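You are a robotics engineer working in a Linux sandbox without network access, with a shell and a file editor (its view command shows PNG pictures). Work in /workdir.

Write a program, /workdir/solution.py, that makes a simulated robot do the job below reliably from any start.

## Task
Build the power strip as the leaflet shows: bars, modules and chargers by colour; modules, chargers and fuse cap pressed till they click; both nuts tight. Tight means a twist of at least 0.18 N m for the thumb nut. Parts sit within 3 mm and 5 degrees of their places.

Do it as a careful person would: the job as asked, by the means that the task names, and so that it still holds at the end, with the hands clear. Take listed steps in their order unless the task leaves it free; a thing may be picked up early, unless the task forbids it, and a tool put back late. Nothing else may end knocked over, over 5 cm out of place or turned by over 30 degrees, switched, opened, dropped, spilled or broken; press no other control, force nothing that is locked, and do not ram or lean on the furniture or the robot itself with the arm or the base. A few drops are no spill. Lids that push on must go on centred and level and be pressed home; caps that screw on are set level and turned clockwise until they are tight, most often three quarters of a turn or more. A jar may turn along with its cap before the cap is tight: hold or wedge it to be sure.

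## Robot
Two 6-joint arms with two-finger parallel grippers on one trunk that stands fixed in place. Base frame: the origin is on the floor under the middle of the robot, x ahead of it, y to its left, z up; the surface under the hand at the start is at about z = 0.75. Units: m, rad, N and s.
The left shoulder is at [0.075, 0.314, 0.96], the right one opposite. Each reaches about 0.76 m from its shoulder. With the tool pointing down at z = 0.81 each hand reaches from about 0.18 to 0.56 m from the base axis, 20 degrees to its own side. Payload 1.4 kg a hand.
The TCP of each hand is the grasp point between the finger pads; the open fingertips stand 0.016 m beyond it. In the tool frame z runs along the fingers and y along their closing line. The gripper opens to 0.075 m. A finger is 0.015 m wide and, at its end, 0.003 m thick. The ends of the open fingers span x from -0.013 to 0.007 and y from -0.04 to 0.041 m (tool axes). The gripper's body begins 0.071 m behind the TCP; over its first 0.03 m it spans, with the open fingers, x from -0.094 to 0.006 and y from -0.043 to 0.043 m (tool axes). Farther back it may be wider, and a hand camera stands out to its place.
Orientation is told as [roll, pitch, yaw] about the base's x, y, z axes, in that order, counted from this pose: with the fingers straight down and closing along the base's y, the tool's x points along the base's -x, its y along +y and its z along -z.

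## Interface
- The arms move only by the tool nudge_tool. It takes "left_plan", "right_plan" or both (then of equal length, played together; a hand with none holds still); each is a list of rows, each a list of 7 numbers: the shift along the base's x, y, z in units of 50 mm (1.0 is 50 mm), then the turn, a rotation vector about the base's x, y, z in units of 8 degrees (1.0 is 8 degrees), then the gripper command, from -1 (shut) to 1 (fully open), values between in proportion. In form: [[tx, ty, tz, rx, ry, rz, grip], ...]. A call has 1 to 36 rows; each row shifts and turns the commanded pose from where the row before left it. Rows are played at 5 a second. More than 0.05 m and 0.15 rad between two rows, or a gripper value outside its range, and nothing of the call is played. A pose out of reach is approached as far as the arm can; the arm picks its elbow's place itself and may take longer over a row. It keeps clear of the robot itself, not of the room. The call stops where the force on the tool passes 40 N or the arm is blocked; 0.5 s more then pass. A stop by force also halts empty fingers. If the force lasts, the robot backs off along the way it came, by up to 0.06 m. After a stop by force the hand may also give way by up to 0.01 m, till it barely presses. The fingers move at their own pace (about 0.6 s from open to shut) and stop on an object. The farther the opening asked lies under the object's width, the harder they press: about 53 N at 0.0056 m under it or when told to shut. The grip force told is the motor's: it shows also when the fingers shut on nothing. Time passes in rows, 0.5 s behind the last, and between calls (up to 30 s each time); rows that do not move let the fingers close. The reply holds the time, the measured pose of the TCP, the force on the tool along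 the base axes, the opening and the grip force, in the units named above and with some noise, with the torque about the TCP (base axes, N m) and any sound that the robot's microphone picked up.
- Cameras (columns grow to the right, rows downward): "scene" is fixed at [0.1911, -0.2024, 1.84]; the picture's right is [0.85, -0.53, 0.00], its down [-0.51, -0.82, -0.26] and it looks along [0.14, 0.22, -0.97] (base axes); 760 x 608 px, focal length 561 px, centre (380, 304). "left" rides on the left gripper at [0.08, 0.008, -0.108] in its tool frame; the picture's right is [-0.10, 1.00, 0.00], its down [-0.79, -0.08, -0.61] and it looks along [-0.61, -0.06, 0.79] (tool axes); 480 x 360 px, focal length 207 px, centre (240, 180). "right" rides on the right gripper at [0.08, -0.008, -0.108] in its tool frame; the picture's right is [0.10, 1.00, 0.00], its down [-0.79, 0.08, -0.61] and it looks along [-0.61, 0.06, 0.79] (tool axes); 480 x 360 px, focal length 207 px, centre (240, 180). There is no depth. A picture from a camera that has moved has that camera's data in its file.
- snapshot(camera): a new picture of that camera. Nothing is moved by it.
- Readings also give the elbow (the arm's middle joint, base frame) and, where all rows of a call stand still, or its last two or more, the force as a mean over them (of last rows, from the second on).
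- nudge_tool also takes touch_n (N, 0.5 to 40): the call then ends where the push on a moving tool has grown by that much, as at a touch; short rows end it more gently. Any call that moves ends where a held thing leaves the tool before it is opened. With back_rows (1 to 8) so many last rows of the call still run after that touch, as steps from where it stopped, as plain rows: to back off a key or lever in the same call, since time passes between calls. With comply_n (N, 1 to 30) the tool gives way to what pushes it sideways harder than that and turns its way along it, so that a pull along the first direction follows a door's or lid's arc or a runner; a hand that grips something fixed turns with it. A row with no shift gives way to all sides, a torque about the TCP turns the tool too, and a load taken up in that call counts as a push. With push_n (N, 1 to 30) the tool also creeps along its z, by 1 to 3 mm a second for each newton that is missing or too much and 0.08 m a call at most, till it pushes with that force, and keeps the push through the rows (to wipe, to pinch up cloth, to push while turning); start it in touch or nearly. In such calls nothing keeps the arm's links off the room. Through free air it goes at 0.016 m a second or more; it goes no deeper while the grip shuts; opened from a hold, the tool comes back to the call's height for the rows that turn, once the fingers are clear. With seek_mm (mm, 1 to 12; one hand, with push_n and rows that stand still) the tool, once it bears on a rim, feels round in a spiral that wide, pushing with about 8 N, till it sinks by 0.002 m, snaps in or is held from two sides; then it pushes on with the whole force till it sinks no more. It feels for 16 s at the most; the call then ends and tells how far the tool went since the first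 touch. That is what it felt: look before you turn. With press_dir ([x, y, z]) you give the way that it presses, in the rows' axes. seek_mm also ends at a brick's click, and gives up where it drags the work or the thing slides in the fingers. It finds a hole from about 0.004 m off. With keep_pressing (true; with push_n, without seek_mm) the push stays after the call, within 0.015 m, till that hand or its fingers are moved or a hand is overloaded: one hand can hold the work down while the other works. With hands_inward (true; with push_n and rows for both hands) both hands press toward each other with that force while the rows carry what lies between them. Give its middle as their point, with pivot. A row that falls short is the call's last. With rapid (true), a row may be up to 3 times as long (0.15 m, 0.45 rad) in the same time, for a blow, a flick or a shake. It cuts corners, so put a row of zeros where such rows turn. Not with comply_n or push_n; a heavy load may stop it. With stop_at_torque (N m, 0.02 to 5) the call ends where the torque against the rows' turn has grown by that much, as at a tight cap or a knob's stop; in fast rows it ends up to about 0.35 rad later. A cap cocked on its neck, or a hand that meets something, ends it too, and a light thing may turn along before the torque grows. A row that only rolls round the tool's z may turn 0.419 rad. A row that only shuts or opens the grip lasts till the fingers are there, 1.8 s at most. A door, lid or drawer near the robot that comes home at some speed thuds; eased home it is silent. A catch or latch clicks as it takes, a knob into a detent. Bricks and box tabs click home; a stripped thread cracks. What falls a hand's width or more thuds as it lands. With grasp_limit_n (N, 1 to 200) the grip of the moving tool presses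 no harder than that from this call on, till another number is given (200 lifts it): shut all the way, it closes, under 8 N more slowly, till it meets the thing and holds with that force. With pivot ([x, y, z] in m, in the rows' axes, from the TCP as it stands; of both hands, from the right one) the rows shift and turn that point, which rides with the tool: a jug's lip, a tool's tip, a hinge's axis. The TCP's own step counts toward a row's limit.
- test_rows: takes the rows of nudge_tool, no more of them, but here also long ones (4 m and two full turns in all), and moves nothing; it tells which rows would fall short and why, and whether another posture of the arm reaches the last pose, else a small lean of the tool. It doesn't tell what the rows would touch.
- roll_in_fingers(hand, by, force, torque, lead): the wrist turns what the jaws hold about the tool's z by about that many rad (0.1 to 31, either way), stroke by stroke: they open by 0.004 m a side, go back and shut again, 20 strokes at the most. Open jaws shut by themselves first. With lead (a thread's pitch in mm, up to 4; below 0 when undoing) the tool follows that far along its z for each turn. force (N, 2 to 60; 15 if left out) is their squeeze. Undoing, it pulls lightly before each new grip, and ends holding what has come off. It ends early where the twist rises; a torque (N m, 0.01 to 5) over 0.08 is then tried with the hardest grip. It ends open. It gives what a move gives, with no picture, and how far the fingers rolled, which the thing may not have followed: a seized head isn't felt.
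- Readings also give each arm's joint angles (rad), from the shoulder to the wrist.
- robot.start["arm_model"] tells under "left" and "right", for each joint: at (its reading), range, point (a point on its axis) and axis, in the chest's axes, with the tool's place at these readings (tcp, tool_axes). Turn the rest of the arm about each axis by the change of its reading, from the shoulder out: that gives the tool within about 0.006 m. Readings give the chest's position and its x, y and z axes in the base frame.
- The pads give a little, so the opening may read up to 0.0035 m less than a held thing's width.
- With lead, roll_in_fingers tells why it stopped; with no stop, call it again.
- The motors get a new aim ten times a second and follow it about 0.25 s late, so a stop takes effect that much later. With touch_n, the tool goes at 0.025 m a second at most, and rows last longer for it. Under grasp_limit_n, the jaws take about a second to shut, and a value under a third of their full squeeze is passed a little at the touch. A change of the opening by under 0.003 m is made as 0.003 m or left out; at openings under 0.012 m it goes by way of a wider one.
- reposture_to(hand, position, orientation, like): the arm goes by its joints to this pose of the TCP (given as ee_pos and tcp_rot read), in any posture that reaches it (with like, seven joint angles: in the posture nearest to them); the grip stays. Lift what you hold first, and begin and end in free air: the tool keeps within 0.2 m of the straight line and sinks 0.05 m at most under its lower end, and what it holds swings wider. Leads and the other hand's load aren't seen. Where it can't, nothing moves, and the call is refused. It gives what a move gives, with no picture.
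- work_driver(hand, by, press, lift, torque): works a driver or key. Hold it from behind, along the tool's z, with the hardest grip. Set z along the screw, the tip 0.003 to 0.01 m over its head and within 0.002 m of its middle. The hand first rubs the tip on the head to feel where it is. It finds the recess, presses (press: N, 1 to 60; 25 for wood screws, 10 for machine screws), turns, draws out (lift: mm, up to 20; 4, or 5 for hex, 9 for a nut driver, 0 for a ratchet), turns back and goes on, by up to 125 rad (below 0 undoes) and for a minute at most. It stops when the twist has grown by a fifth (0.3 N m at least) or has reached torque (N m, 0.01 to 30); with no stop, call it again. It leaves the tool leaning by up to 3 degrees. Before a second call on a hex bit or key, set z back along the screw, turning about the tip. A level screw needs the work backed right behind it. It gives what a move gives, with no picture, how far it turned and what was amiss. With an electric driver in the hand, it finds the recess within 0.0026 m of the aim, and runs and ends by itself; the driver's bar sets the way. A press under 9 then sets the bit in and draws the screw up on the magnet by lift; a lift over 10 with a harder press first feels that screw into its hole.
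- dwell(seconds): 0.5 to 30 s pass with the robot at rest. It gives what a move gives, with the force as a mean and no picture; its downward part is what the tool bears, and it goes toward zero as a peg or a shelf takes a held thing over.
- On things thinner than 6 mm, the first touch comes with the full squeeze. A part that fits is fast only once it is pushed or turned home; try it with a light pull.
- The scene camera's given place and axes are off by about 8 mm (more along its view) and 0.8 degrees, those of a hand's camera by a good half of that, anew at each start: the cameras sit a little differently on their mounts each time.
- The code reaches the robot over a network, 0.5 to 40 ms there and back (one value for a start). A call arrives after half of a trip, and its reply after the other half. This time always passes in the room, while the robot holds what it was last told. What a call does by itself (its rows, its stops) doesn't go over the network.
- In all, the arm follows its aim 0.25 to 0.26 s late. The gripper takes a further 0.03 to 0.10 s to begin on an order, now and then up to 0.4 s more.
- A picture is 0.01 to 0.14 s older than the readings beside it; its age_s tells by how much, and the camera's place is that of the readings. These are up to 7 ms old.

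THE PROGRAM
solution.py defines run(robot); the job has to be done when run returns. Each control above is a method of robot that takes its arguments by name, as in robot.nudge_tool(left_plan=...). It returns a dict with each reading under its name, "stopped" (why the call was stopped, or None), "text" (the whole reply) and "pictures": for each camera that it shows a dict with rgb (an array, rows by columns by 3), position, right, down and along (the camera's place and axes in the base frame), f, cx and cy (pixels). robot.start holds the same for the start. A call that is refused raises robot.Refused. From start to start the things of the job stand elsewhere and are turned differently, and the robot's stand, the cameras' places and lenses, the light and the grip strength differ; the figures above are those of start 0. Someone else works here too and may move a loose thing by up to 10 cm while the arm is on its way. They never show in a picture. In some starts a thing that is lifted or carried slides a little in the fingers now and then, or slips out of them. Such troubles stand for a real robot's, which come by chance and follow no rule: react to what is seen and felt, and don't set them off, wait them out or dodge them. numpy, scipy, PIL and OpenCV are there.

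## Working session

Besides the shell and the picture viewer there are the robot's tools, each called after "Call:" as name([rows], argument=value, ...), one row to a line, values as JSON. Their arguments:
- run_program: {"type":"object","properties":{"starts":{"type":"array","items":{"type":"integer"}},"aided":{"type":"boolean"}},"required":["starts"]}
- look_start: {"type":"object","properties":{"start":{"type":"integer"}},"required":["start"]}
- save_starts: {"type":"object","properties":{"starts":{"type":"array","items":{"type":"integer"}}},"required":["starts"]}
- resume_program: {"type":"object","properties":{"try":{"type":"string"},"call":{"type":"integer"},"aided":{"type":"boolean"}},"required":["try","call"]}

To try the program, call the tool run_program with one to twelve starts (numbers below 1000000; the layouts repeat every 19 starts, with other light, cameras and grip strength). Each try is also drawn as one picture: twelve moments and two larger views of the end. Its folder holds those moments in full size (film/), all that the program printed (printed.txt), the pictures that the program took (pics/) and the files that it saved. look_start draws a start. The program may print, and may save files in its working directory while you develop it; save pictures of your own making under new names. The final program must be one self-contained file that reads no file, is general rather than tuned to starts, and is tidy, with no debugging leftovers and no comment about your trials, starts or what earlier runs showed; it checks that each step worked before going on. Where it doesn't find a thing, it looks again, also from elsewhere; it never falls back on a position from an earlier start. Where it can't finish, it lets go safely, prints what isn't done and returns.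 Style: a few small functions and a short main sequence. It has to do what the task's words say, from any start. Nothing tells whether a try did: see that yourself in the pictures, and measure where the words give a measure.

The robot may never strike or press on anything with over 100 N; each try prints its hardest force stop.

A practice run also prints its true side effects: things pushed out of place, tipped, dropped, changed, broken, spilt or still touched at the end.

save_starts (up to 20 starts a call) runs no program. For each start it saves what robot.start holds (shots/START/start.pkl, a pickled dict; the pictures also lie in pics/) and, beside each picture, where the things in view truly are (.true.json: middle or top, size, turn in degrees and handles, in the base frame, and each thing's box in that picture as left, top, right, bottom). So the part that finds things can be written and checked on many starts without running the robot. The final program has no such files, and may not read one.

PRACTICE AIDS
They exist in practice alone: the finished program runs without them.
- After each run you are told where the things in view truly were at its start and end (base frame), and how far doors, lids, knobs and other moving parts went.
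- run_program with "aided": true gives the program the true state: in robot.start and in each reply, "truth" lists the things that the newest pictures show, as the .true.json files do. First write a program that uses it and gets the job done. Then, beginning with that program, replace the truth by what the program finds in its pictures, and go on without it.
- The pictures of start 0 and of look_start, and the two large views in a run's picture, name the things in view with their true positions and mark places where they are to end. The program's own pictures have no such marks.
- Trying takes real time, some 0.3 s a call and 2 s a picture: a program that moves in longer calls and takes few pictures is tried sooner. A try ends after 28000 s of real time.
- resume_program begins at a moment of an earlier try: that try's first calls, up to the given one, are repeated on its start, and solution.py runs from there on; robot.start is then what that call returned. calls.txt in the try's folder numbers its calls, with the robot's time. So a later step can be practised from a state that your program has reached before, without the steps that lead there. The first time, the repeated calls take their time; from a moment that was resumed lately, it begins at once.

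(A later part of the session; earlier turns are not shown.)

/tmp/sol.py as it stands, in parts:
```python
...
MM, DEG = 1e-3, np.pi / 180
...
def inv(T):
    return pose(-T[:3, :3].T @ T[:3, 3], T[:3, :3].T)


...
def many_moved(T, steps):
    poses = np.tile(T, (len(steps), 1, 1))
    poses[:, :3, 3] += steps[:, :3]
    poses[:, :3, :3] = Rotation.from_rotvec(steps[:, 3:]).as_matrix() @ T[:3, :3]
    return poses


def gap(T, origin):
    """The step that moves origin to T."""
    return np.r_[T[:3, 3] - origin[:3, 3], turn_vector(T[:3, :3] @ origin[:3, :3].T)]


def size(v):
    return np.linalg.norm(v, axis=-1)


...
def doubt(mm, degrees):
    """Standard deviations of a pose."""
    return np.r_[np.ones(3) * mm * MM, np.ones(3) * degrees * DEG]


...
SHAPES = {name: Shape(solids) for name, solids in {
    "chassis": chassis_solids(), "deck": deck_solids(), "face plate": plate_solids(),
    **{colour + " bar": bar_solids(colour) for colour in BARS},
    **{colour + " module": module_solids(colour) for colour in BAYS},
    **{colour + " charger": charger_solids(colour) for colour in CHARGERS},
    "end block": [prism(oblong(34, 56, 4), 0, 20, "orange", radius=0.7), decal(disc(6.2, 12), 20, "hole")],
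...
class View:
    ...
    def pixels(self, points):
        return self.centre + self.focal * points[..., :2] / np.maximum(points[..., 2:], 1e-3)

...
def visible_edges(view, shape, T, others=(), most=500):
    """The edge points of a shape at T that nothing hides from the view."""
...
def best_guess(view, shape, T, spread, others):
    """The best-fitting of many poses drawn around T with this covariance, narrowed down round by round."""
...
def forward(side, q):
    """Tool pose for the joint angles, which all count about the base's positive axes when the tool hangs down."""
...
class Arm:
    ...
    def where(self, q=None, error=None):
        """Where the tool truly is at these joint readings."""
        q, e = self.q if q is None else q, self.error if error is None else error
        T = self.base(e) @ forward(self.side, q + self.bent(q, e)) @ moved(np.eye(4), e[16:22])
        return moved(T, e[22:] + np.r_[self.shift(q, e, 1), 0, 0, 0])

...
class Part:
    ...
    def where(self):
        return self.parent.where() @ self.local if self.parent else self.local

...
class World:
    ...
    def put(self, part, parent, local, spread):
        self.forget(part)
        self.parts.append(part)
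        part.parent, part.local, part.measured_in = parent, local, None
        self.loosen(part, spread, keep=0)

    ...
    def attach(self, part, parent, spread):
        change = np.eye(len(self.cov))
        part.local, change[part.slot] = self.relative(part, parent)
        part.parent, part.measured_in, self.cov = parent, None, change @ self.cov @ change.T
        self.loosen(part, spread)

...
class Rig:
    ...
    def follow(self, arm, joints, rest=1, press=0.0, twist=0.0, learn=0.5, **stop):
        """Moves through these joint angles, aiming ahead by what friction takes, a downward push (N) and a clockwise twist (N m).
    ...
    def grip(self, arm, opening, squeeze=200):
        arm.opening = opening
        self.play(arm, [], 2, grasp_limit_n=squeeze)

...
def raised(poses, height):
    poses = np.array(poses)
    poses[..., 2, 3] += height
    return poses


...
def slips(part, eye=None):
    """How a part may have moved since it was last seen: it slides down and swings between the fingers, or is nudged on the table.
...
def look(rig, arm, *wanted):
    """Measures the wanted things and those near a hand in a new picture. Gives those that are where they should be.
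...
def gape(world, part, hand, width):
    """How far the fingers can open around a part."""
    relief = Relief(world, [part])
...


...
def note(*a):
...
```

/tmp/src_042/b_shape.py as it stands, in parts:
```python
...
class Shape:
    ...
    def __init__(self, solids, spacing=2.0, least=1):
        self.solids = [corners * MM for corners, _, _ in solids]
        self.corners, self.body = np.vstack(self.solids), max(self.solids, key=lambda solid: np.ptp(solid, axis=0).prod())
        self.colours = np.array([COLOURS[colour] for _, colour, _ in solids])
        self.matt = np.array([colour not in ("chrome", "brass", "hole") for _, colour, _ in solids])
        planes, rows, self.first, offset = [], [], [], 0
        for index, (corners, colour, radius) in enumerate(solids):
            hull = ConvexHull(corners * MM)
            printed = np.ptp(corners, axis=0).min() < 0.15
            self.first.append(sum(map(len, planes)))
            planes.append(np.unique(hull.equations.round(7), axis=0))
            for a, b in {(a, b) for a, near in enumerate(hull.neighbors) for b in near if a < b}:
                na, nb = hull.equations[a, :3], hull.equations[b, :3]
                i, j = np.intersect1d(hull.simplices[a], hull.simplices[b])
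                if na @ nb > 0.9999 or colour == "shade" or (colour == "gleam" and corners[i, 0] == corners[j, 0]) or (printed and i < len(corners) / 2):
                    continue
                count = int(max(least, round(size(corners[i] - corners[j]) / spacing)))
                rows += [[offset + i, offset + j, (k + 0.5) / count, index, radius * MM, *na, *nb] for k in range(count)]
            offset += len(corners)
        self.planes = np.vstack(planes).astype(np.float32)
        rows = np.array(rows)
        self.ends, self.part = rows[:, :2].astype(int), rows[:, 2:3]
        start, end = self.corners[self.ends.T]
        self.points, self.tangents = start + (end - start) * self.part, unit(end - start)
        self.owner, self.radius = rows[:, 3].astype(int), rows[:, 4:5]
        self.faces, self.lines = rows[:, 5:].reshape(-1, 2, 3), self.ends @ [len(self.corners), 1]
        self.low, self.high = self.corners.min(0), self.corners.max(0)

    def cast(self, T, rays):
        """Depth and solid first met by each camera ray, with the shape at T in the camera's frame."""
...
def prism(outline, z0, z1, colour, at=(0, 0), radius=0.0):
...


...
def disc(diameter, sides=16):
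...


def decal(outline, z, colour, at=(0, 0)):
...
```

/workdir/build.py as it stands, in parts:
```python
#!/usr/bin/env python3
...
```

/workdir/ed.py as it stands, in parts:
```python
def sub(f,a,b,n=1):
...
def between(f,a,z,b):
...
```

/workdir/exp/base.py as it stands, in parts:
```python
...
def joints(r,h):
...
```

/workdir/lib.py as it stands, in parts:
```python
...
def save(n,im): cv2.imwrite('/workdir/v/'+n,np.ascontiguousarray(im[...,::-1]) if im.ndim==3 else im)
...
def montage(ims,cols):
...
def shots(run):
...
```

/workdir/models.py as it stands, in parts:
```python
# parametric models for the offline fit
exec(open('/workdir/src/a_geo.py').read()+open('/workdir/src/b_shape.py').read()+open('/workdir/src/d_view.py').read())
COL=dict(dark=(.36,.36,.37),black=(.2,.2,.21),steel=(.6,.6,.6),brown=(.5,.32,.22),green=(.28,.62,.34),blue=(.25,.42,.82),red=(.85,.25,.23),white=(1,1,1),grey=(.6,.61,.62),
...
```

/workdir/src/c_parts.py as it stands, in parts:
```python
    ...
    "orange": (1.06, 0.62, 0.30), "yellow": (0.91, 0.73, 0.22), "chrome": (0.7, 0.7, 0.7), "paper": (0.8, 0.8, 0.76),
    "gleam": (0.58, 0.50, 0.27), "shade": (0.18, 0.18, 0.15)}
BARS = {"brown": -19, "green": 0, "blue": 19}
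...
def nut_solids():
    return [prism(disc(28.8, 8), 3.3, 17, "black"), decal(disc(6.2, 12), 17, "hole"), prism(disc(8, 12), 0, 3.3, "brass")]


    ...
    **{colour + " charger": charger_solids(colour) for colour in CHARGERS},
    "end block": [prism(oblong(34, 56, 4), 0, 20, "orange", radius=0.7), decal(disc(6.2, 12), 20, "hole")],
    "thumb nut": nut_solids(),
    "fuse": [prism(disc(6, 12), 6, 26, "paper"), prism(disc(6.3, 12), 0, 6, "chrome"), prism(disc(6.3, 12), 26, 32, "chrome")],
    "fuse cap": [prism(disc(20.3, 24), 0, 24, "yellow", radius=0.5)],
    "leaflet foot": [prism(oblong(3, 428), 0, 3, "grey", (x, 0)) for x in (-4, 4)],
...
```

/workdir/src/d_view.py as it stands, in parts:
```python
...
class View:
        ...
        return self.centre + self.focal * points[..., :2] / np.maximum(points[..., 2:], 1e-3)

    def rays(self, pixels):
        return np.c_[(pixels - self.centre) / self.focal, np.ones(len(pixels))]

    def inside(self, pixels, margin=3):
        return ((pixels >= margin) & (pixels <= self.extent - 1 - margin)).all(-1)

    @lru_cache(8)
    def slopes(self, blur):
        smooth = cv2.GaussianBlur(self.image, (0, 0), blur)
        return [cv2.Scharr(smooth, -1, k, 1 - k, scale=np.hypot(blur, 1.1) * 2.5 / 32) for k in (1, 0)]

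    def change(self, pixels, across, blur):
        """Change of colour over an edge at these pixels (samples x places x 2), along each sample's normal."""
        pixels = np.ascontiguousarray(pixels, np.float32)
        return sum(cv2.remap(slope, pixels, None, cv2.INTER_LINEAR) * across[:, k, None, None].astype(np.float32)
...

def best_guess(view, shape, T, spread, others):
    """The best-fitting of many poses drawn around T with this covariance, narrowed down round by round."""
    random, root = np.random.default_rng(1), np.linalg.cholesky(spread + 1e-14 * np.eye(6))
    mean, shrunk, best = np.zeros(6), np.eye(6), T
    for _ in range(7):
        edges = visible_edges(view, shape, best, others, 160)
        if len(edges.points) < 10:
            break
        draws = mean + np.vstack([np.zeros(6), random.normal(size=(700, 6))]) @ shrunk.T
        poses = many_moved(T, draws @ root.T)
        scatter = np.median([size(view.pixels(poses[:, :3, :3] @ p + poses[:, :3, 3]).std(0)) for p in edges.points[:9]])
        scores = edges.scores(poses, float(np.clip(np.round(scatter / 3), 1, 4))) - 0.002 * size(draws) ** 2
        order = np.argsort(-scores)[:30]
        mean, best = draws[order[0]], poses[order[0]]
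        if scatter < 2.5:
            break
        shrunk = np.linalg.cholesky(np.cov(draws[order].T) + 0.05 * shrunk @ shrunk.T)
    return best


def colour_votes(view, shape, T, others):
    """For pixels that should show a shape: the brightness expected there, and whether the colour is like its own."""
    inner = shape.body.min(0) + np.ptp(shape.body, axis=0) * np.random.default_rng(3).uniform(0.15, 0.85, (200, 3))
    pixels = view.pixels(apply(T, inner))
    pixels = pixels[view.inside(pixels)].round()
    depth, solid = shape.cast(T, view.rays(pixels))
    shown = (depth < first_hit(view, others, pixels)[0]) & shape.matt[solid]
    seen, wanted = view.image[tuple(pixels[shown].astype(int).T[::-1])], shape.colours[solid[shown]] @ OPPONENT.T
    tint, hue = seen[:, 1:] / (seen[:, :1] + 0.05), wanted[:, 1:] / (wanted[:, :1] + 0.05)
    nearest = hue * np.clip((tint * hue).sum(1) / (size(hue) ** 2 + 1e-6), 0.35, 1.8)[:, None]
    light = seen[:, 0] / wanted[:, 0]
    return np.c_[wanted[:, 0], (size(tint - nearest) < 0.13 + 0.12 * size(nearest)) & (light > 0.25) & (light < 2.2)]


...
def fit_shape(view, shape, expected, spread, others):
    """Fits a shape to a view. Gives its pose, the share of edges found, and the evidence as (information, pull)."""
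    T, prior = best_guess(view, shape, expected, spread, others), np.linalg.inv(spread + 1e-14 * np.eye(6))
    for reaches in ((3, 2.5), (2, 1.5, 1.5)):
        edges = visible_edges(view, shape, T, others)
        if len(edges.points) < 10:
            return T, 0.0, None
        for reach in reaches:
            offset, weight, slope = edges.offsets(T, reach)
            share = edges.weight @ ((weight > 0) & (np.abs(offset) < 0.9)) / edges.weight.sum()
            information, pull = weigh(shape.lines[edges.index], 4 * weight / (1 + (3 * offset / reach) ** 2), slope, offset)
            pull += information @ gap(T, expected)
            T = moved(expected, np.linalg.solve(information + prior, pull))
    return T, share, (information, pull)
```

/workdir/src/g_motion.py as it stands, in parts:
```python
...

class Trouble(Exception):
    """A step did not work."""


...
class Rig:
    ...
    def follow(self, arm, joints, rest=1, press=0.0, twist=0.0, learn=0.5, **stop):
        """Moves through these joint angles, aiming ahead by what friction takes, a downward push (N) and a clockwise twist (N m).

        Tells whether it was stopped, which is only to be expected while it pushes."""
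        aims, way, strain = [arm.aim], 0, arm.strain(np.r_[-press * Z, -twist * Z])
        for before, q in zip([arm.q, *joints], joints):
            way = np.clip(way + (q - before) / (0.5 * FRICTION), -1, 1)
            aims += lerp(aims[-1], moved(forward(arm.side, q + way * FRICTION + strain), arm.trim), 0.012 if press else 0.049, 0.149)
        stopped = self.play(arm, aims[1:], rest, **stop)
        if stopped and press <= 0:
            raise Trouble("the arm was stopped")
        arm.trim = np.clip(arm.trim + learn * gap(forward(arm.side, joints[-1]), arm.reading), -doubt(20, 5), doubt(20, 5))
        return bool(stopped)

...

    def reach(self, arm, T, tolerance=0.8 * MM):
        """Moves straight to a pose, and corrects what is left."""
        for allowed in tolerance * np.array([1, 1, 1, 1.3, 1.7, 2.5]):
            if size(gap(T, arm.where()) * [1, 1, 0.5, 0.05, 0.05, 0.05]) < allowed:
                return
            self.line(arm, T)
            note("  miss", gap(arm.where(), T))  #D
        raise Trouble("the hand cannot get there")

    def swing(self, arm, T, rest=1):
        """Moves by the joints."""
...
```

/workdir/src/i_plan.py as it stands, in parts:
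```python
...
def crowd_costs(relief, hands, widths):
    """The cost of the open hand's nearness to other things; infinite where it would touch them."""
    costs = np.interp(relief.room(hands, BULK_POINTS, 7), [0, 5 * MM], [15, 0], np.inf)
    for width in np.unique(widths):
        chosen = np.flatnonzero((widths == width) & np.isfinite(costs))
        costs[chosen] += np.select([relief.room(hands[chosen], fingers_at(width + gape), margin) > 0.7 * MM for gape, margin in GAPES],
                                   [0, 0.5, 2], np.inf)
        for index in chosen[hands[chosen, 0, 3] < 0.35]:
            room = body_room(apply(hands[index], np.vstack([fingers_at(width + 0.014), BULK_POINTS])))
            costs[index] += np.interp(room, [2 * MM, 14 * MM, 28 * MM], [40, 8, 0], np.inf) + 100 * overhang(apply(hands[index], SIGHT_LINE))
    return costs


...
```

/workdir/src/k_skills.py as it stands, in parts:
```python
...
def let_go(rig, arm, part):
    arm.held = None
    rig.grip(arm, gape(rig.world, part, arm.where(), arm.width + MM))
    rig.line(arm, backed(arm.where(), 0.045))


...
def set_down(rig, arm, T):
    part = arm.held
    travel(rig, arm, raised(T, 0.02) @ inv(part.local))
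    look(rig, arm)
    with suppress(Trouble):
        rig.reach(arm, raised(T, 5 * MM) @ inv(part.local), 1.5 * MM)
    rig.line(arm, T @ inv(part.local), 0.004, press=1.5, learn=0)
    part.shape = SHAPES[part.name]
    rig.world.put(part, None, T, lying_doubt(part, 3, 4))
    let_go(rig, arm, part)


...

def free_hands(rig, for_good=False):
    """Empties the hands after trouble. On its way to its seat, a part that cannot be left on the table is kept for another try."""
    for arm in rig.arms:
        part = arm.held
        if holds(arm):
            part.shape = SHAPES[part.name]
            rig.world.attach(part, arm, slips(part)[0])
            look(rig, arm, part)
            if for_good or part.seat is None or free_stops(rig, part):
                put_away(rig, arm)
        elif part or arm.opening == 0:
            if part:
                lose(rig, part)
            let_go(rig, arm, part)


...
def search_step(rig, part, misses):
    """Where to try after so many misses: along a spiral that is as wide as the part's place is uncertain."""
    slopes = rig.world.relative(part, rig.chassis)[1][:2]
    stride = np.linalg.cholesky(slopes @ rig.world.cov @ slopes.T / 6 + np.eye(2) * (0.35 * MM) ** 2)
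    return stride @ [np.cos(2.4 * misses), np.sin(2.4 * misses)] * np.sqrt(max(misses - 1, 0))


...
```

```bash
cd /workdir && cat t59.py; for r in 154:700 178:373 164:1290 160:270; do s=${r%:*}; c=${r#*:}; echo == $r; sed -n "/KEEP $c trouble/,\$p" runs/041_start$s/log.txt | grep -E "shot|guess|discover|TROUBLE|way|PRESSED" | head -42 | sed -E 's/ +/ /g; s/\[ /[/g' | cut -c1-100 | paste - - - ; done
```

```text
import glob,re,sys
for d in sorted(glob.glob('runs/'+sys.argv[1]+'*')):
    T=open(d+'/log.txt').read().split('===== install ')[1:]
    for t in T:
        L=t.split('\n'); k=[i for i,l in enumerate(L) if l.startswith('DROP') or 'left the tool' in l]
        if not k: continue
        tr=[re.sub(r"'|centre|: ","",l.split(' true ')[1]) for l in L[k[0]:] if 'TRUE '+L[0] in l and not l.endswith('None')]
        st=[l.split()[1] for l in L if l.startswith('KEEP') and 'trouble' in l]
        print(d[-3:],'FAIL' if 'FAILED' in t else 'ok%d '%len(st),L[0],tr[:1],st[:2])
== 154:700
#705 shot 326 right	#707 shot 327 right	#710 shot 328 left
#712 shot 329 left	discover blue module [0.94, 0.02, 0.02, 0.01, 0.01]	discover blue module [0.86, 0.86, 0.02, 0.02, 0.02]
discover blue module [0.89, 0.89, 0.02, 0.02, 0.02]	guess blue module [445.1 26.8 757.5] [0. 0. 1.] 0.0293	guess blue module [445.1 26.8 757.5] [0. 0. 1.] 0.0091
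guess blue module [445.1 26.8 757.5] [0. 0. 1.] -0.0747	guess blue module [492.5 -52.5 750. ] [0. 0. 1.] 0.4197	guess blue module [492.5 -52.5 750. ] [0. 0. 1.] 0.4265
guess blue module [487.5 -37.5 772. ] [0. 1. 0.] 0.5233	guess blue module [487.5 -73.5 772. ] [0. 1. 0.] 0.4658	guess blue module [482.5 -62.5 772. ] [0. 1. 0.] 0.4387
guess blue module [491.8 -27.7 772. ] [0. 1. 0.] 0.3581	guess blue module [490. -37.5 772. ] [-1. 0. 0.] 0.4627	guess blue module [483.3 -72.9 772. ] [-1. 0. 0.] 0.4531
guess blue module [485. -65. 772.] [-1. 0. 0.] 0.4543	guess blue module [489.7 -29.3 772. ] [-1. 0. 0.] 0.5163	TROUBLE blue module no hand can bring it to its place
#715 shot 330 right	#717 shot 331 right	#719 shot 332 right
#722 shot 333 left	discover blue module [0.94, 0.02, 0.02, 0.02, 0.02]	discover blue module [0.86, 0.85, 0.03, 0.02, 0.02]
discover blue module [0.88, 0.88, 0.88, 0.87, 0.02]	guess blue module [493.7 -42.6 764.4] [0.2 1. -0.1] 0.4275	guess blue module [493.7 -42.6 764.4] [0.2 1. -0.1] 0.4011
guess blue module [493.7 -42.6 764.4] [0.2 1. -0.1] 0.3645	guess blue module [492.5 -52.5 750. ] [0. 0. 1.] 0.4793	guess blue module [492.5 -52.5 750. ] [0. 0. 1.] 0.4803
guess blue module [485. -65. 772.] [0. 1. 0.] 0.4929	guess blue module [494.3 -30.2 772. ] [0. 1. 0.] 0.48	guess blue module [490. -40. 772.] [0. 1. 0.] 0.5491
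guess blue module [486. -75.8 772. ] [0. 1. 0.] 0.4544	guess blue module [475. -55. 772.] [-1. 0. 0.] 0.4661	guess blue module [510.8 -59. 772. ] [-1. 0. 0.] 0.4755
guess blue module [490. -42.5 772. ] [-1. 0. 0.] 0.5411	guess blue module [483.3 -77.9 772. ] [-1. 0. 0.] 0.4535	guess blue module [485. -67.5 772. ] [-1. 0. 0.] 0.4637
== 178:373
#377 shot 190 left	#379 shot 191 left	#381 shot 192 left
#383 shot 193 left	discover red module [0.93, 0.01, 0.01, 0.01, 0.01]	discover red module [0.85, 0.85, 0.84, 0.01, 0.01]
discover red module [0.89, 0.89, 0.89, 0.88, 0.01]	guess red module [338.2 108.5 811.2] [-0. -0. 1.] 0.1347	guess red module [338.2 108.5 811.2] [-0. -0. 1.] 0.1587
guess red module [338.2 108.5 811.2] [-0. -0. 1.] 0.2056	guess red module [442.5 145. 750. ] [0. 0. 1.] 0.4359	guess red module [442.5 145. 750. ] [0. 0. 1.] 0.451
guess red module [447.5 135. 772. ] [0. 1. 0.] 0.4594	guess red module [422.5 160.9 772. ] [0. 1. 0.] 0.5067	guess red module [427.5 152.5 772. ] [0. 1. 0.] 0.5198
guess red module [453.9 128. 772. ] [0. 1. 0.] 0.4191	guess red module [442.5 157.5 772. ] [0. 1. 0.] 0.4508	guess red module [431.2 123.3 772. ] [0. 1. 0.] 0.4439
guess red module [447.5 135. 772. ] [-1. 0. 0.] 0.4421	guess red module [419.4 157.4 772. ] [-1. 0. 0.] 0.4345	guess red module [427.5 150. 772. ] [-1. 0. 0.] 0.5211
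guess red module [458.7 132. 772. ] [-1. 0. 0.] 0.4555	guess red module [442.5 157.5 772. ] [-1. 0. 0.] 0.4465	guess red module [428.7 124.2 772. ] [-1. 0. 0.] 0.4447
guess red module [430. 132.5 772. ] [-1. 0. 0.] 0.4039	guess red module [448.6 163.3 772. ] [-1. 0. 0.] 0.4108	way red module 26.2782 [(0, 54, 96), (1, 46, 1)] 2 49
#385 shot 194 left	guess red module [428.3 150.6 770.7] [-1. -0.1 -0.1] 0.522	guess red module [459.3 132.8 770.7] [-1. -0.1 -0.1] 0.379
#386 shot 195 left	#388 shot 196 left	TROUBLE red module it is not where it was
#390 shot 197 left	#392 shot 198 left	#394 shot 199 left
#396 shot 200 left	discover red module [0.93, 0.02, 0.01, 0.01, 0.01]	discover red module [0.84, 0.83, 0.83, 0.02, 0.02]
discover red module [0.89, 0.88, 0.88, 0.88, 0.03]	guess red module [427.6 151.6 772.9] [-1. -0.1 -0.2] 0.528	guess red module [427.6 151.6 772.9] [-1. -0.1 -0.2] 0.485
== 164:1290
#1294 shot 506 left	#1296 shot 507 left	#1298 shot 508 left
#1300 shot 509 left	discover fuse cap [0.87, 0.04, 0.02, 0.02, 0.01]	discover fuse cap [0.91, 0.91, 0.04, 0.04, 0.02]
guess fuse cap [409.3 136.9 807.4] [0. -0. 1.] 0.216	guess fuse cap [409.3 136.9 807.4] [0. -0. 1.] 0.2254	guess fuse cap [409.3 136.9 807.4] [0. -0. 1.] 0.7368
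guess fuse cap [447.5 152.5 750. ] [0. 0. 1.] 0.9204	guess fuse cap [460. 155. 760.1] [-1. 0. 0.] 0.6789	guess fuse cap [437.2 147.5 760.1] [-1. 0. 0.] 0.6803
guess fuse cap [437.5 145. 760.1] [-1. 0. 0.] 0.6438	guess fuse cap [458.6 156.4 760.1] [-1. 0. 0.] 0.3867	way fuse cap 3.0022 [(0, 2324, 8)] 24 2
#1302 shot 510 left	#1304 shot 511 left	#1306 shot 512 left
#1309 shot 513 left	#1312 shot 514 right	#1313 shot 515 left
#1314 shot 516 left	#1315 shot 517 right	#1317 shot 518 left
#1318 shot 519 right	#1320 shot 520 left	#1321 shot 521 right
#1323 shot 522 left	#1324 shot 523 right	#1326 shot 524 left
#1327 shot 525 right	#1329 shot 526 left	#1330 shot 527 right
#1332 shot 528 left	#1333 shot 529 right	#1335 shot 530 left
#1336 shot 531 right	#1338 shot 532 left	#1339 shot 533 right
#1341 shot 534 left	#1342 shot 535 right	#1344 shot 536 left
== 160:270
#274 shot 146 left	#276 shot 147 left	#278 shot 148 left
#280 shot 149 left	discover black module [0.46, 0.37, 0.29, 0.29, 0.25]	discover black module [0.52, 0.52, 0.46, 0.43, 0.36]
discover black module [0.5, 0.48, 0.44, 0.42, 0.35]	guess black module [455.1 114.1 783.7] [-0. -0. 1.] 0.1452	guess black module [455.1 114.1 783.7] [-0. -0. 1.] 0.1099
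guess black module [455.1 114.1 783.7] [-0. -0. 1.] 0.1022	guess black module [487.5 75. 750. ] [0. 0. 1.] 0.2209	guess black module [487.5 75. 750. ] [0. 0. 1.] 0.2651
guess black module [502.5 45. 750. ] [0. 0. 1.] 0.3462	guess black module [502.5 45. 750. ] [0. 0. 1.] 0.3757	guess black module [497.5 37.5 772. ] [0. 1. 0.] 0.4626
guess black module [492.1 73.1 772. ] [0. 1. 0.] 0.4701	guess black module [492.5 65. 772. ] [0. 1. 0.] 0.5267	guess black module [499.9 29.8 772. ] [0. 1. 0.] 0.3736
guess black module [515. 62.5 772. ] [0. 1. 0.] 0.4134	guess black module [479.9 54.5 772. ] [0. 1. 0.] 0.5513	guess black module [467.5 50. 772. ] [0. 1. 0.] 0.5514
guess black module [499.3 66.8 772. ] [0. 1. 0.] 0.4268	guess black module [495. 40. 772.] [-1. 0. 0.] 0.3949	guess black module [492.3 75.9 772. ] [-1. 0. 0.] 0.4499
guess black module [492.5 65. 772. ] [-1. 0. 0.] 0.4765	guess black module [500.5 29.9 772. ] [-1. 0. 0.] 0.3624	guess black module [512.5 62.5 772. ] [-1. 0. 0.] 0.4471
guess black module [478.7 50. 772. ] [-1. 0. 0.] 0.536	guess black module [470. 50. 772.] [-1. 0. 0.] 0.5314	guess black module [503. 64.4 772. ] [-1. 0. 0.] 0.4045
guess black module [500. 90. 772.] [-1. 0. 0.] 0.2916	guess black module [469.5 70.8 772. ] [-1. 0. 0.] 0.3933	way black module 15.0745 [(0, 774, 30), (0, 766, 2)] 2 9
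#282 shot 150 left	guess black module [482.3 51.3 774.6] [-0.1 1. -0.1] 0.5342	guess black module [517.1 60.3 774.6] [-0.1 1. -0.1] 0.261
#283 shot 151 left	#285 shot 152 left	#288 shot 153 left
#291 shot 154 left	#293 shot 155 left	way black module 11.6633 [(0, 766, 2)] 2 2
```

```bash
cd /workdir && export OMP_NUM_THREADS=1 && cat > t63.py <<'E'
from t37 import *
ims=[]
for run,idx in (('041_start178',(191,194,195)),('041_start164',(507,510,511)),('041_start160',(147,150,151))):
    sh=shots(run)
    for i in idx:
        im=sh[i]['pic']['rgb']
        ims.append(cv2.resize(im[20:240,100:380],None,fx=2.2,fy=2.2,interpolation=cv2.INTER_CUBIC))
save('a.png',montage(ims,3))
E
python3 t63.py
```

```text
(no output)
```

View /workdir/v/a.png

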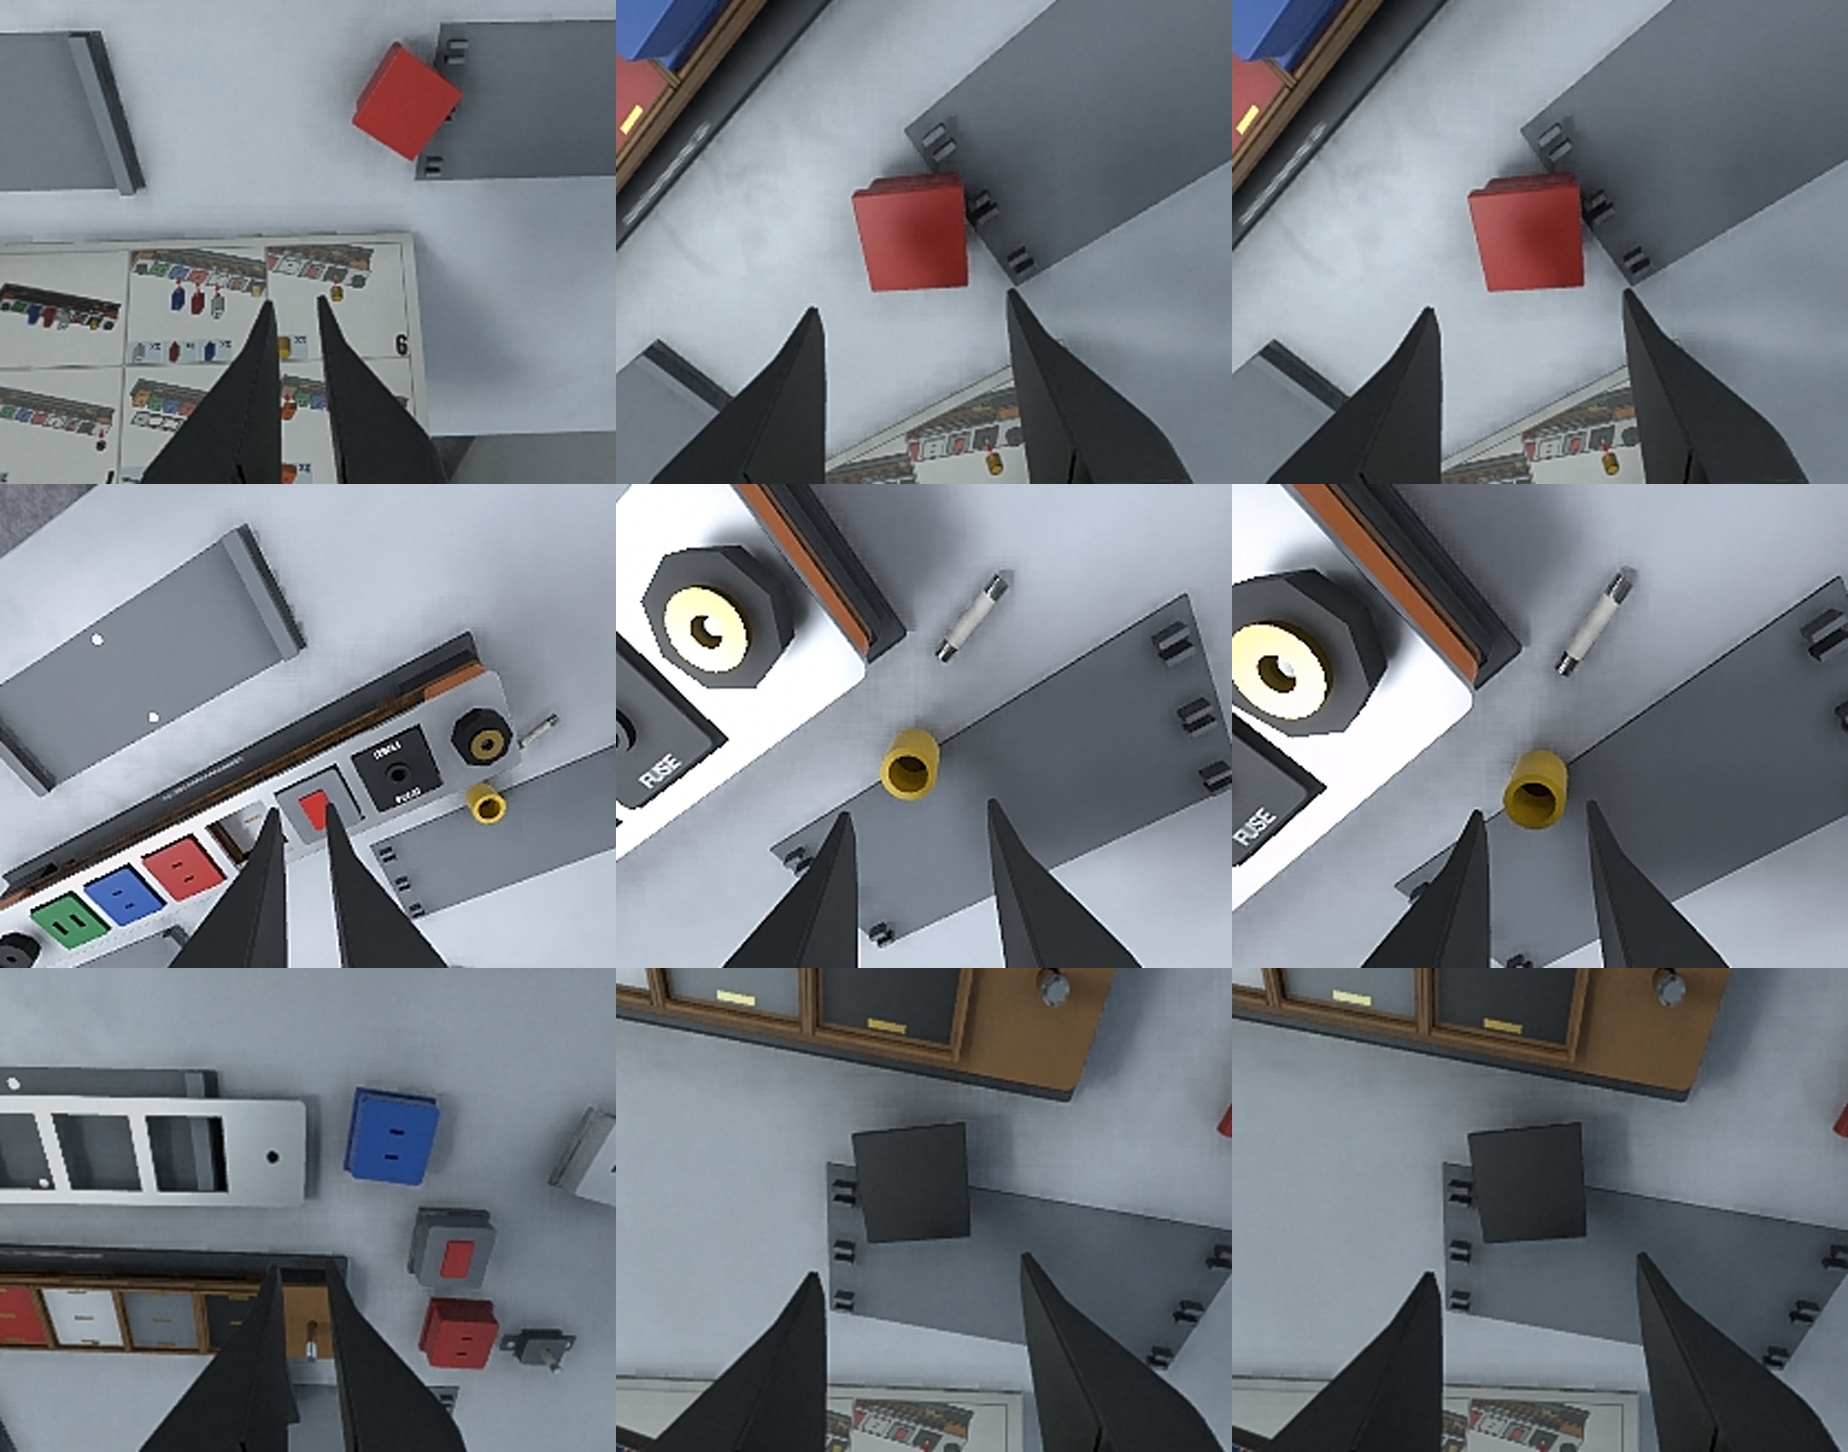

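```bash
cd /workdir && for r in 152:112 156:116 156:174 162:141 165:882 164:1224 153:1567; do s=${r%:*}; c=${r#*:}; echo == $r; sed -n "/KEEP $c trouble/,\$p" runs/041_start$s/log.txt | sed '/=====/,$d' | grep -E "guess|TROUBLE|way|PRESSED|TRUE" | awk '!/guess/ || $NF>0.5' | head -9 | sed -E "s/ +/ /g; s/\[ /[/g; s/'size': \[[^]]*\], //; s/, 'foot_top_z': \[[^]]*\]//" | cut -c1-140 ; done
```

```text
== 152:112
guess green bar [422.5 187.5 751.6] [0. 1. 0.] 0.5853
guess green bar [475. 152.5 751.6] [0. 1. 0.] 0.536
guess green bar [422.5 182.5 751.6] [0. 1. 0.] 0.586
guess green bar [420. 185. 759.6] [0. 1. 0.] 0.823
way green bar 11.0023 [(0, 2363, 1)] 1 2
 TRUE green bar est [420.3 184. 770. ] 145.8 true {'centre': [0.423, 0.182, 0.769], 'yaw': 146.0, 'tilt': 95}
 TRUE green bar est [419.8 184.5 796.7] 145.9 true {'centre': [0.421, 0.183, 0.79], 'yaw': 146.0, 'tilt': 92}
TROUBLE green bar the arm was stopped
guess green bar [457.5 147.5 751.6] [0. 1. 0.] 0.7324
== 156:116
guess green bar [480. 207.5 751.6] [0. 1. 0.] 0.7893
guess green bar [487.5 207.5 751.6] [0. 1. 0.] 0.7917
guess green bar [485. 207.5 759.6] [0. 1. 0.] 0.778
TROUBLE green bar no hand can bring it to its place
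guess green bar [486.5 207.6 752.3] [0. 1. 0.] 0.7361
guess green bar [486.5 207.6 752.3] [0. 1. 0.] 0.7163
guess green bar [486.5 207.6 752.3] [0. 1. 0.] 0.6684
guess green bar [487.5 207.5 751.6] [0. 1. 0.] 0.7339
guess green bar [487.5 210. 751.6] [0. 1. 0.] 0.7346
== 156:174
guess blue bar [457.5 155. 751.6] [0. 1. 0.] 0.8214
guess blue bar [437.5 155. 751.6] [0. 1. 0.] 0.8218
guess blue bar [435. 155. 759.6] [0. 1. 0.] 0.8165
TROUBLE blue bar no hand can bring it to its place
guess blue bar [436.3 154. 751.8] [0. 1. 0.] 0.7871
guess blue bar [436.3 154. 751.8] [0. 1. 0.] 0.7644
guess blue bar [437.5 152.5 751.6] [0. 1. 0.] 0.8008
guess blue bar [435. 155. 759.6] [0. 1. 0.] 0.7944
TROUBLE blue bar no hand can bring it to its place
== 162:141
guess green bar [630. 230. 760.5] [0. 0. 1.] 0.6592
guess green bar [630. 230. 751.6] [0. 1. 0.] 0.8397
guess green bar [627.5 182.5 760.5] [0. 0. 1.] 0.6349
guess green bar [627.5 182.5 751.6] [0. 1. 0.] 0.7071
guess green bar [625. 142.5 760.5] [0. 0. 1.] 0.5992
guess green bar [625. 142.5 751.6] [0. 1. 0.] 0.7278
guess green bar [622.5 120. 760.5] [0. 0. 1.] 0.5875
guess green bar [622.5 120. 751.6] [0. 1. 0.] 0.6885
guess green bar [660. 230. 760.5] [0. 0. 1.] 0.6902
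== 165:882
guess face plate [317.5 -20. 762. ] [0. 0. 1.] 0.6927
guess face plate [315. 30. 762.] [0. 0. 1.] 0.6056
guess face plate [317.5 -22.5 750. ] [0. 0. 1.] 0.7452
TROUBLE face plate no hand can bring it to its place
guess face plate [315.8 -16.1 751.1] [0. 0.2 1. ] 0.7881
guess face plate [315.8 -16.1 751.1] [0. 0.2 1. ] 0.7697
guess face plate [315.8 -16.1 751.1] [0. 0.2 1. ] 0.7085
guess face plate [317.5 -20. 762. ] [0. 0. 1.] 0.7401
TROUBLE face plate no hand can bring it to its place
== 164:1224
guess fuse [417.5 305. 753. ] [0. 0. 1.] 0.5736
guess fuse [415. 177.5 753. ] [0. 0. 1.] 0.6221
guess fuse [425. 182.5 753.1] [-1. 0. 0.] 0.5437
guess fuse [412.8 212.1 753.1] [-1. 0. 0.] 0.581
guess fuse [412.5 212.5 753.1] [-1. 0. 0.] 0.5528
guess fuse [422.1 182. 753.1] [-1. 0. 0.] 0.5473
way fuse 3.05 [(0, 399, 10)] 24 3
 TRUE fuse est [418.3 195.6 768.3] 92.1 true {'centre': [0.415, 0.193, 0.753], 'yaw': -160.0, 'tilt': 90}
TROUBLE fuse the fingers did not close on it
== 153:1567
guess white charger [654.3 -382. 765.5] [-0.9 -0.4 0.2] 0.7713
guess white charger [654.3 -382. 765.5] [-0.9 -0.4 0.2] 0.7944
guess white charger [617.5 -407.5 761. ] [-1. 0. 0.] 0.7237
guess white charger [661.1 -413.2 761. ] [-1. 0. 0.] 0.9015
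guess white charger [660. -417.5 761. ] [-1. 0. 0.] 0.9032
guess white charger [618. -404.4 761. ] [-1. 0. 0.] 0.724
guess white charger [653.5 -406.6 766.5] [0. 1. 0.] 0.5497
way white charger 11.3712 [(1, 1826, 2)] 2 2
guess white charger [659.3 -416. 761. ] [-1. 0. -0.] 0.5839
```

```bash
cd /workdir && ./st 041_start152 'KEEP 112 trouble' 150 '^see|shot|miss|route|KEEP|guess|discover' 230 | grep -E "TRUE|TROUBLE|way|stopped|G:|in hand" | head -40
```

```text
#113 198.5 l 2 {G: 200} at [404.9 162.6 827.5] lag [0.6 -1.5 2.5] F [1.4 -0. -0.1] w 15.0
way green bar 11.0023 [(0, 2363, 1)] 1 2
 TRUE green bar est [420.3 184. 770. ] 145.8 true {[0.423, 0.182, 0.769], 'yaw': 146.0, 'tilt': 95}
#129 226.6 l 2 {G: 15} at [383.6 208.8 789.3] lag [-0.6 0.3 -0. ] F [-0.1 -0.4 0.3] w 17.7
 TRUE green bar est [419.8 184.5 796.7] 145.9 true {[0.421, 0.183, 0.79], 'yaw': 146.0, 'tilt': 92}
in hand [-1.1 0.5 -2.1 -0.1 3.6 -0.5] 0.0177
#133 231.4 l 20 at [408.1 116.5 854.5] lag [0.7 -0.5 0.8] F [-0.6 0.3 -0.2] w 0.0 stopped in row 9 (left hand): the held thing left the tool
TROUBLE green bar the arm was stopped
#134 233.4 l 2 {G: 200} at [408.2 116.7 854.5] lag [0.7 -0.5 0.8] F [0.1 0.2 0.3] w 15.0
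way green bar 13.0027 [(0, 2363, 1)] 1 2
 TRUE green bar est [439.9 161.3 768.6] 123.0 true {[0.443, 0.16, 0.767], 'yaw': 123.0, 'tilt': 93}
#153 279.2 l 2 {G: 15} at [414.5 197. 786.7] lag [-0.2 1.5 0.4] F [-0.4 -0. 0.1] w 17.5
 TRUE green bar est [437.2 162.6 795.2] 123.2 true {[0.44, 0.162, 0.789], 'yaw': 123.0, 'tilt': 94}
in hand [0.7 -0.2 -1.8 0.6 4.3 0.3] 0.0175
#157 283.7 l 23 at [425. 136.4 850.9] lag [0.3 -0.4 0.3] F [-0. -0.1 -0.1] w 0.0 stopped in row 7 (left hand): the held thing left the tool
TROUBLE green bar the arm was stopped
#158 285.7 l 2 {G: 200} at [424.9 136.5 850.9] lag [0.5 -0.2 0.3] F [0.1 -0.2 0.4] w 15.0
way green bar 13.2608 [(0, 2360, 1)] 1 2
 TRUE green bar est [446.7 161.1 769.7] 117.6 true {[0.449, 0.161, 0.767], 'yaw': 118.0, 'tilt': 93}
#177 331.9 l 2 {G: 15} at [426.9 198. 787. ] lag [-0.5 0.9 -0.5] F [-0.3 0. 0.8] w 17.5
 TRUE green bar est [446. 163. 795.4] 117.5 true {[0.448, 0.163, 0.792], 'yaw': 117.0, 'tilt': 92}
in hand [0.4 0. -2.5 -0. 1.5 0.2] 0.0175
#181 337.0 l 28 at [441. 117.2 853.2] lag [-0.4 -0.1 -0.7] F [-0.1 0.1 0.2] w 1.0 stopped in row 11 (left hand): the held thing left the tool
TROUBLE green bar the arm was stopped
#182 339.1 l 2 {G: 200} at [441.1 117.3 853.2] lag [-0.4 0. -0.7] F [-0.4 0.2 0. ] w 16.0
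way green bar 14.5567 [(0, 2363, 1)] 1 2
 TRUE green bar est [452.4 172.9 752.8] 96.3 true {[0.455, 0.172, 0.753], 'yaw': 96.0, 'tilt': 98}
#205 386.2 l 2 {G: 15} at [456.7 217.5 776.9] lag [-13.7 2.1 -23. ] F [-2.2 -0.3 9.7] w 0.0 felt [-14.4 1.1 -1.7 0.6 2.5 0.5]
TROUBLE green bar the fingers did not close on it
#206 387.3 l 2 {G: 200} at [455.6 217.5 776.5] lag [-12.6 2.4 -22.6] F [-2.8 -0.6 8.8] w 6.0 felt [-12.5 0.4 0.3 0.6 2.1 0.4]
way green bar 24.8583 [(0, 3611, 1)] 1 2
 TRUE green bar est [452.5 172.6 752.8] 96.3 true {[0.455, 0.172, 0.753], 'yaw': 96.0, 'tilt': 98}
#221 402.7 l 2 {G: 15} at [457.3 220.5 777.8] lag [-14.1 1. -21.5] F [-2.6 1.6 8.7] w 0.0 felt [-14.7 7.1 -2.2 1.7 3. 1.1]
TROUBLE green bar the fingers did not close on it
#222 403.9 l 2 {G: 200} at [456.1 220.5 777.4] lag [-12.9 0.9 -21.1] F [-2.7 0.9 8.8] w 6.0 felt [-15.5 6.8 -2.5 1.7 3.3 0.8]
way blue bar 3.4069 [(0, 2392, 3)] 4 2
 TRUE blue bar est [460.7 319. 762. ] 93.3 true {[0.463, 0.311, 0.761], 'yaw': -87.0, 'tilt': 0}
#233 422.0 l 2 {G: 15} at [460.4 319.4 771.7] lag [-2. 0.7 -2.1] F [-0.1 -0.1 -0.1] w 2.7
#234 422.9 l 2 {G: 200} at [460.7 319.3 771.8] lag [-2.4 1.1 -2.2] F [-0.5 -0.1 -0. ] w 2.4
 TRUE blue bar est [461.7 318.8 790.1] 93.6 true {[0.464, 0.311, 0.789], 'yaw': -87.0, 'tilt': 0}
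```

```bash
cd /workdir && cat ed.py && cat lib.py | sed -n '1,200p' | grep -n "def " && sed -n '/def world_of/,/^def /p' lib.py && cat exp/m_drop.py
```

```text
def sub(f,a,b,n=1):
    f='/workdir/src/'+[x for x in __import__('os').listdir('/workdir/src') if x.startswith(f)][0]
    s=open(f).read(); assert a in s,(f,a); open(f,'w').write(s.replace(a,b) if n==0 else s.replace(a,b,n))
def between(f,a,z,b):
    f='/workdir/src/'+[x for x in __import__('os').listdir('/workdir/src') if x.startswith(f)][0]
    s=open(f).read(); i=s.index(a); j=s.index(z,i) if z else len(s); open(f,'w').write(s[:i]+b+s[j:])
2:def load(s): return pickle.load(open(f'/workdir/shots/{s}/start.pkl','rb'))
3:def truth(s):
9:def proj(p,P):
13:def ortho(p,x0,x1,y0,y1,z,res):
18:def save(n,im): cv2.imwrite('/workdir/v/'+n,np.ascontiguousarray(im[...,::-1]) if im.ndim==3 else im)
19:def readpic(path):
24:def montage(ims,cols):
31:def shots(run):
39:def sol(main='exp/e5.py'):
43:def world_of(S,d,run):
53:def plot(rows,name='a.png',W=1500,H=150):
62:def light(run):
def world_of(S,d,run):
    """rebuild the world as it was when the shot was taken"""
    w=S.World(load(int(run.split('start')[1].split('_')[0])%19))
    w.parts=[S.Part(p['name']) for p in d['parts']]
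    for a,s in zip(w.arms,d['arms']):
        a.__dict__.update(s); a.held=None if s['held'] is None else w.parts[s['held']]
    for p,s in zip(w.parts,d['parts']):
        p.local,p.slot,p.parent=s['local'],s['slot'],None if s['parent'] is None else (w.arms+w.parts)[s['parent']]
    w.cov=d['cov']; arm=w.arms[d['arm']=='right']
    return w,arm,S.View(d['pic'],arm,w.postures())
def plot(rows,name='a.png',W=1500,H=150):
def run(robot):
    robot = Spy(robot)
    try:
        if _STATE: rig, = revive(robot, _STATE)
        else:
            rig = Rig(robot); assert attempt(rig, 'survey', take_stock); rig.steps = leaflet_steps(rig); keep('stock', rig); note('MISSING', [p.name for p in rig.kit if p not in rig.world.parts])
        rng = np.random.default_rng(int(robot.start['pictures']['scene']['rgb'].sum()))
        short = rig.chassis.where()[1, 3] > 0.1
        _DROP.update(rng=rng, p=0.8 if short else 0.6, kinds=('bar', 'deck') if short else ('module', 'block', 'plate', 'nut', 'fuse', 'cap', 'charger'))
        if short: rig.steps = rig.steps[:4]
        while rig.steps:
            part, places = rig.steps[0]
            note('===== install', part.name)
            if not attempt(rig, part.name, install, part, places):
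                print('FAILED', part.name); note('FAILED', part.name); attempt(rig, 'hands', withdraw); _DROP['f'] = _DROP.get('f', 0) + 1
                if _DROP['f'] > 2: break
            rig.steps.pop(0); keep(part.name, rig)
        attempt(rig, 'hands', withdraw)
        print('left', len(rig.steps), rig.steps[:1] and rig.steps[0][0].name)
    except Exception as e:
        import traceback; note(traceback.format_exc()); print('EXC', repr(e)[:200])
```

```bash
cd /workdir && cat > e1.py <<'E'
from ed import *
# safety
sub('g_', '''        arm.trim = np.clip(arm.trim + learn * gap(forward(arm.side, joints[-1]), arm.reading), -doubt(20, 5), doubt(20, 5))
''', '''        if arm.force[2] < BEARING:
            arm.trim = np.clip(arm.trim + learn * gap(forward(arm.side, joints[-1]), arm.reading), -doubt(20, 5), doubt(20, 5))
''')
sub('g_', '''class Trouble(Exception):''', '''# The upward force (N) beyond which a hand surely bears on something.
BEARING = 5


class Trouble(Exception):''')
sub('g_', '''            note("  miss", gap(arm.where(), T))  #D
''', '''            note("  miss", gap(arm.where(), T))  #D
            if self.ease(arm):
                break
''')
sub('g_', '''    def reach(self, arm, T''', '''    def ease(self, arm):
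        """Takes back the push of a hand that bears on something, and tells whether it did."""
        bears = arm.force[2] > BEARING
        if bears:
            self.follow(arm, [arm.q], learn=0)
        return bears

    def reach(self, arm, T''')
sub('k_', '''    arm.held = None
    rig.grip(arm, gape(''', '''    arm.held = None
    rig.ease(arm)
    rig.grip(arm, gape(''')
sub('i_', "[0, 5 * MM], [15, 0], np.inf)", "[0, 5 * MM, 18 * MM], [18, 3, 0], np.inf)")
sub('k_', "np.sqrt(max(misses - 1, 0))", "np.sqrt(max(misses - 1, 0) * (1 + len(part.failed)))")
sub('k_', '''            part.shape = SHAPES[part.name]
            rig.world.attach(part, arm, slips(part)[0])
            look(rig, arm, part)
''', '''            measure_held(rig, arm)
''')
sub('k_', '''def free_hands(rig''', '''def measure_held(rig, arm):
    """Measures the held part anew; a small one that does not show has slid far down."""
    part = arm.held
    part.shape = SHAPES[part.name]
    rig.world.attach(part, arm, slips(part)[0] * part.long)
    if part not in look(rig, arm, part) and not (part.long or part.kind == "fuse"):
        rig.world.put(part, arm, inv(arm.where()) @ raised(part.where(), -0.014), slips(part)[0])
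        look(rig, arm, part)


def free_hands(rig''')
# multi-view search
between('d_', 'def best_guess(', 'def colour_votes', '''def best_guess(sights, shape, T, spread):
    """The best-fitting of many poses drawn around T with this covariance, narrowed down round by round.

    Each sight is a view, the pose of T's frame before its camera, and the other shapes that it shows."""
    random, root = np.random.default_rng(1), np.linalg.cholesky(spread + 1e-14 * np.eye(6))
    mean, shrunk, best = np.zeros(6), np.eye(6), T
    for _ in range(7):
        draws = mean + np.vstack([np.zeros(6), random.normal(size=(700, 6))]) @ shrunk.T
        poses, scores, scatter = many_moved(T, draws @ root.T), -0.002 * size(draws) ** 2, 0
        for view, frame, others in sights:
            edges, shown = visible_edges(view, shape, frame @ best, others, 160), frame @ poses
            if len(edges.points) >= 10:
                scatter = np.median([size(view.pixels(shown[:, :3, :3] @ p + shown[:, :3, 3]).std(0)) for p in edges.points[:9]])
                scores += edges.scores(shown, float(np.clip(np.round(scatter / 3), 1, 4))) / len(sights)
        order = np.argsort(-scores)[:30]
        mean, best = draws[order[0]], poses[order[0]]
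        if scatter < 2.5 / len(sights):
            break
        shrunk = np.linalg.cholesky(np.cov(draws[order].T) + 0.05 * shrunk @ shrunk.T)
    return best


''')
sub('d_', "best_guess(view, shape, expected, spread, others), np", "best_guess([(view, np.eye(4), others)], shape, expected, spread), np")
sub('d_', "@lru_cache(8)", "@lru_cache(12)")
sub('b_', '''        self.low, self.high = self.corners.min(0), self.corners.max(0)
''', '''        self.low, self.high = self.corners.min(0), self.corners.max(0)
        self.middle = np.average([solid.mean(0) for solid in self.solids], 0, [np.ptp(solid, axis=0).prod() for solid in self.solids])
''')
sub('c_', '''decal(disc(6.2, 12), 17, "hole"), prism(disc(8, 12), 0, 3.3, "brass")]''', '''prism(disc(16), 0, 3.3, "brass"), *bore(6.2, 17)]''')
sub('c_', '''radius=0.7), decal(disc(6.2, 12), 20, "hole")],''', '''radius=0.7), *bore(6.2, 20)],''')
sub('c_', '''0, 24, "yellow", radius=0.5)],''', '''0, 24, "yellow", radius=0.5), prism(disc(14), 0, -0.1, "ochre")],''')
sub('c_', '''"shade": (0.18, 0.18, 0.15)}''', '''"shade": (0.18, 0.18, 0.15), "ochre": (0.50, 0.38, 0.08)}''')
open('src/b_shape.py','a').write('''def bore(diameter, height):
    return [decal(disc(diameter, 12), height, "hole"), prism(disc(diameter, 12), 0, -0.1, "hole")]


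''')
E
python3 e1.py; tail -12 src/b_shape.py; grep -n "mask_of\|lru_cache" src/*.py
```

```text
    angles = np.arange(sides) * 2 * np.pi / sides
    return np.c_[np.cos(angles), np.sin(angles)] * diameter / 2


def decal(outline, z, colour, at=(0, 0)):
    return prism(outline, z, z + 0.1, colour, at)


def bore(diameter, height):
    return [decal(disc(diameter, 12), height, "hole"), prism(disc(diameter, 12), 0, -0.1, "hole")]


src/a_geo.py:3:from functools import lru_cache
src/d_view.py:29:    @lru_cache(12)
```

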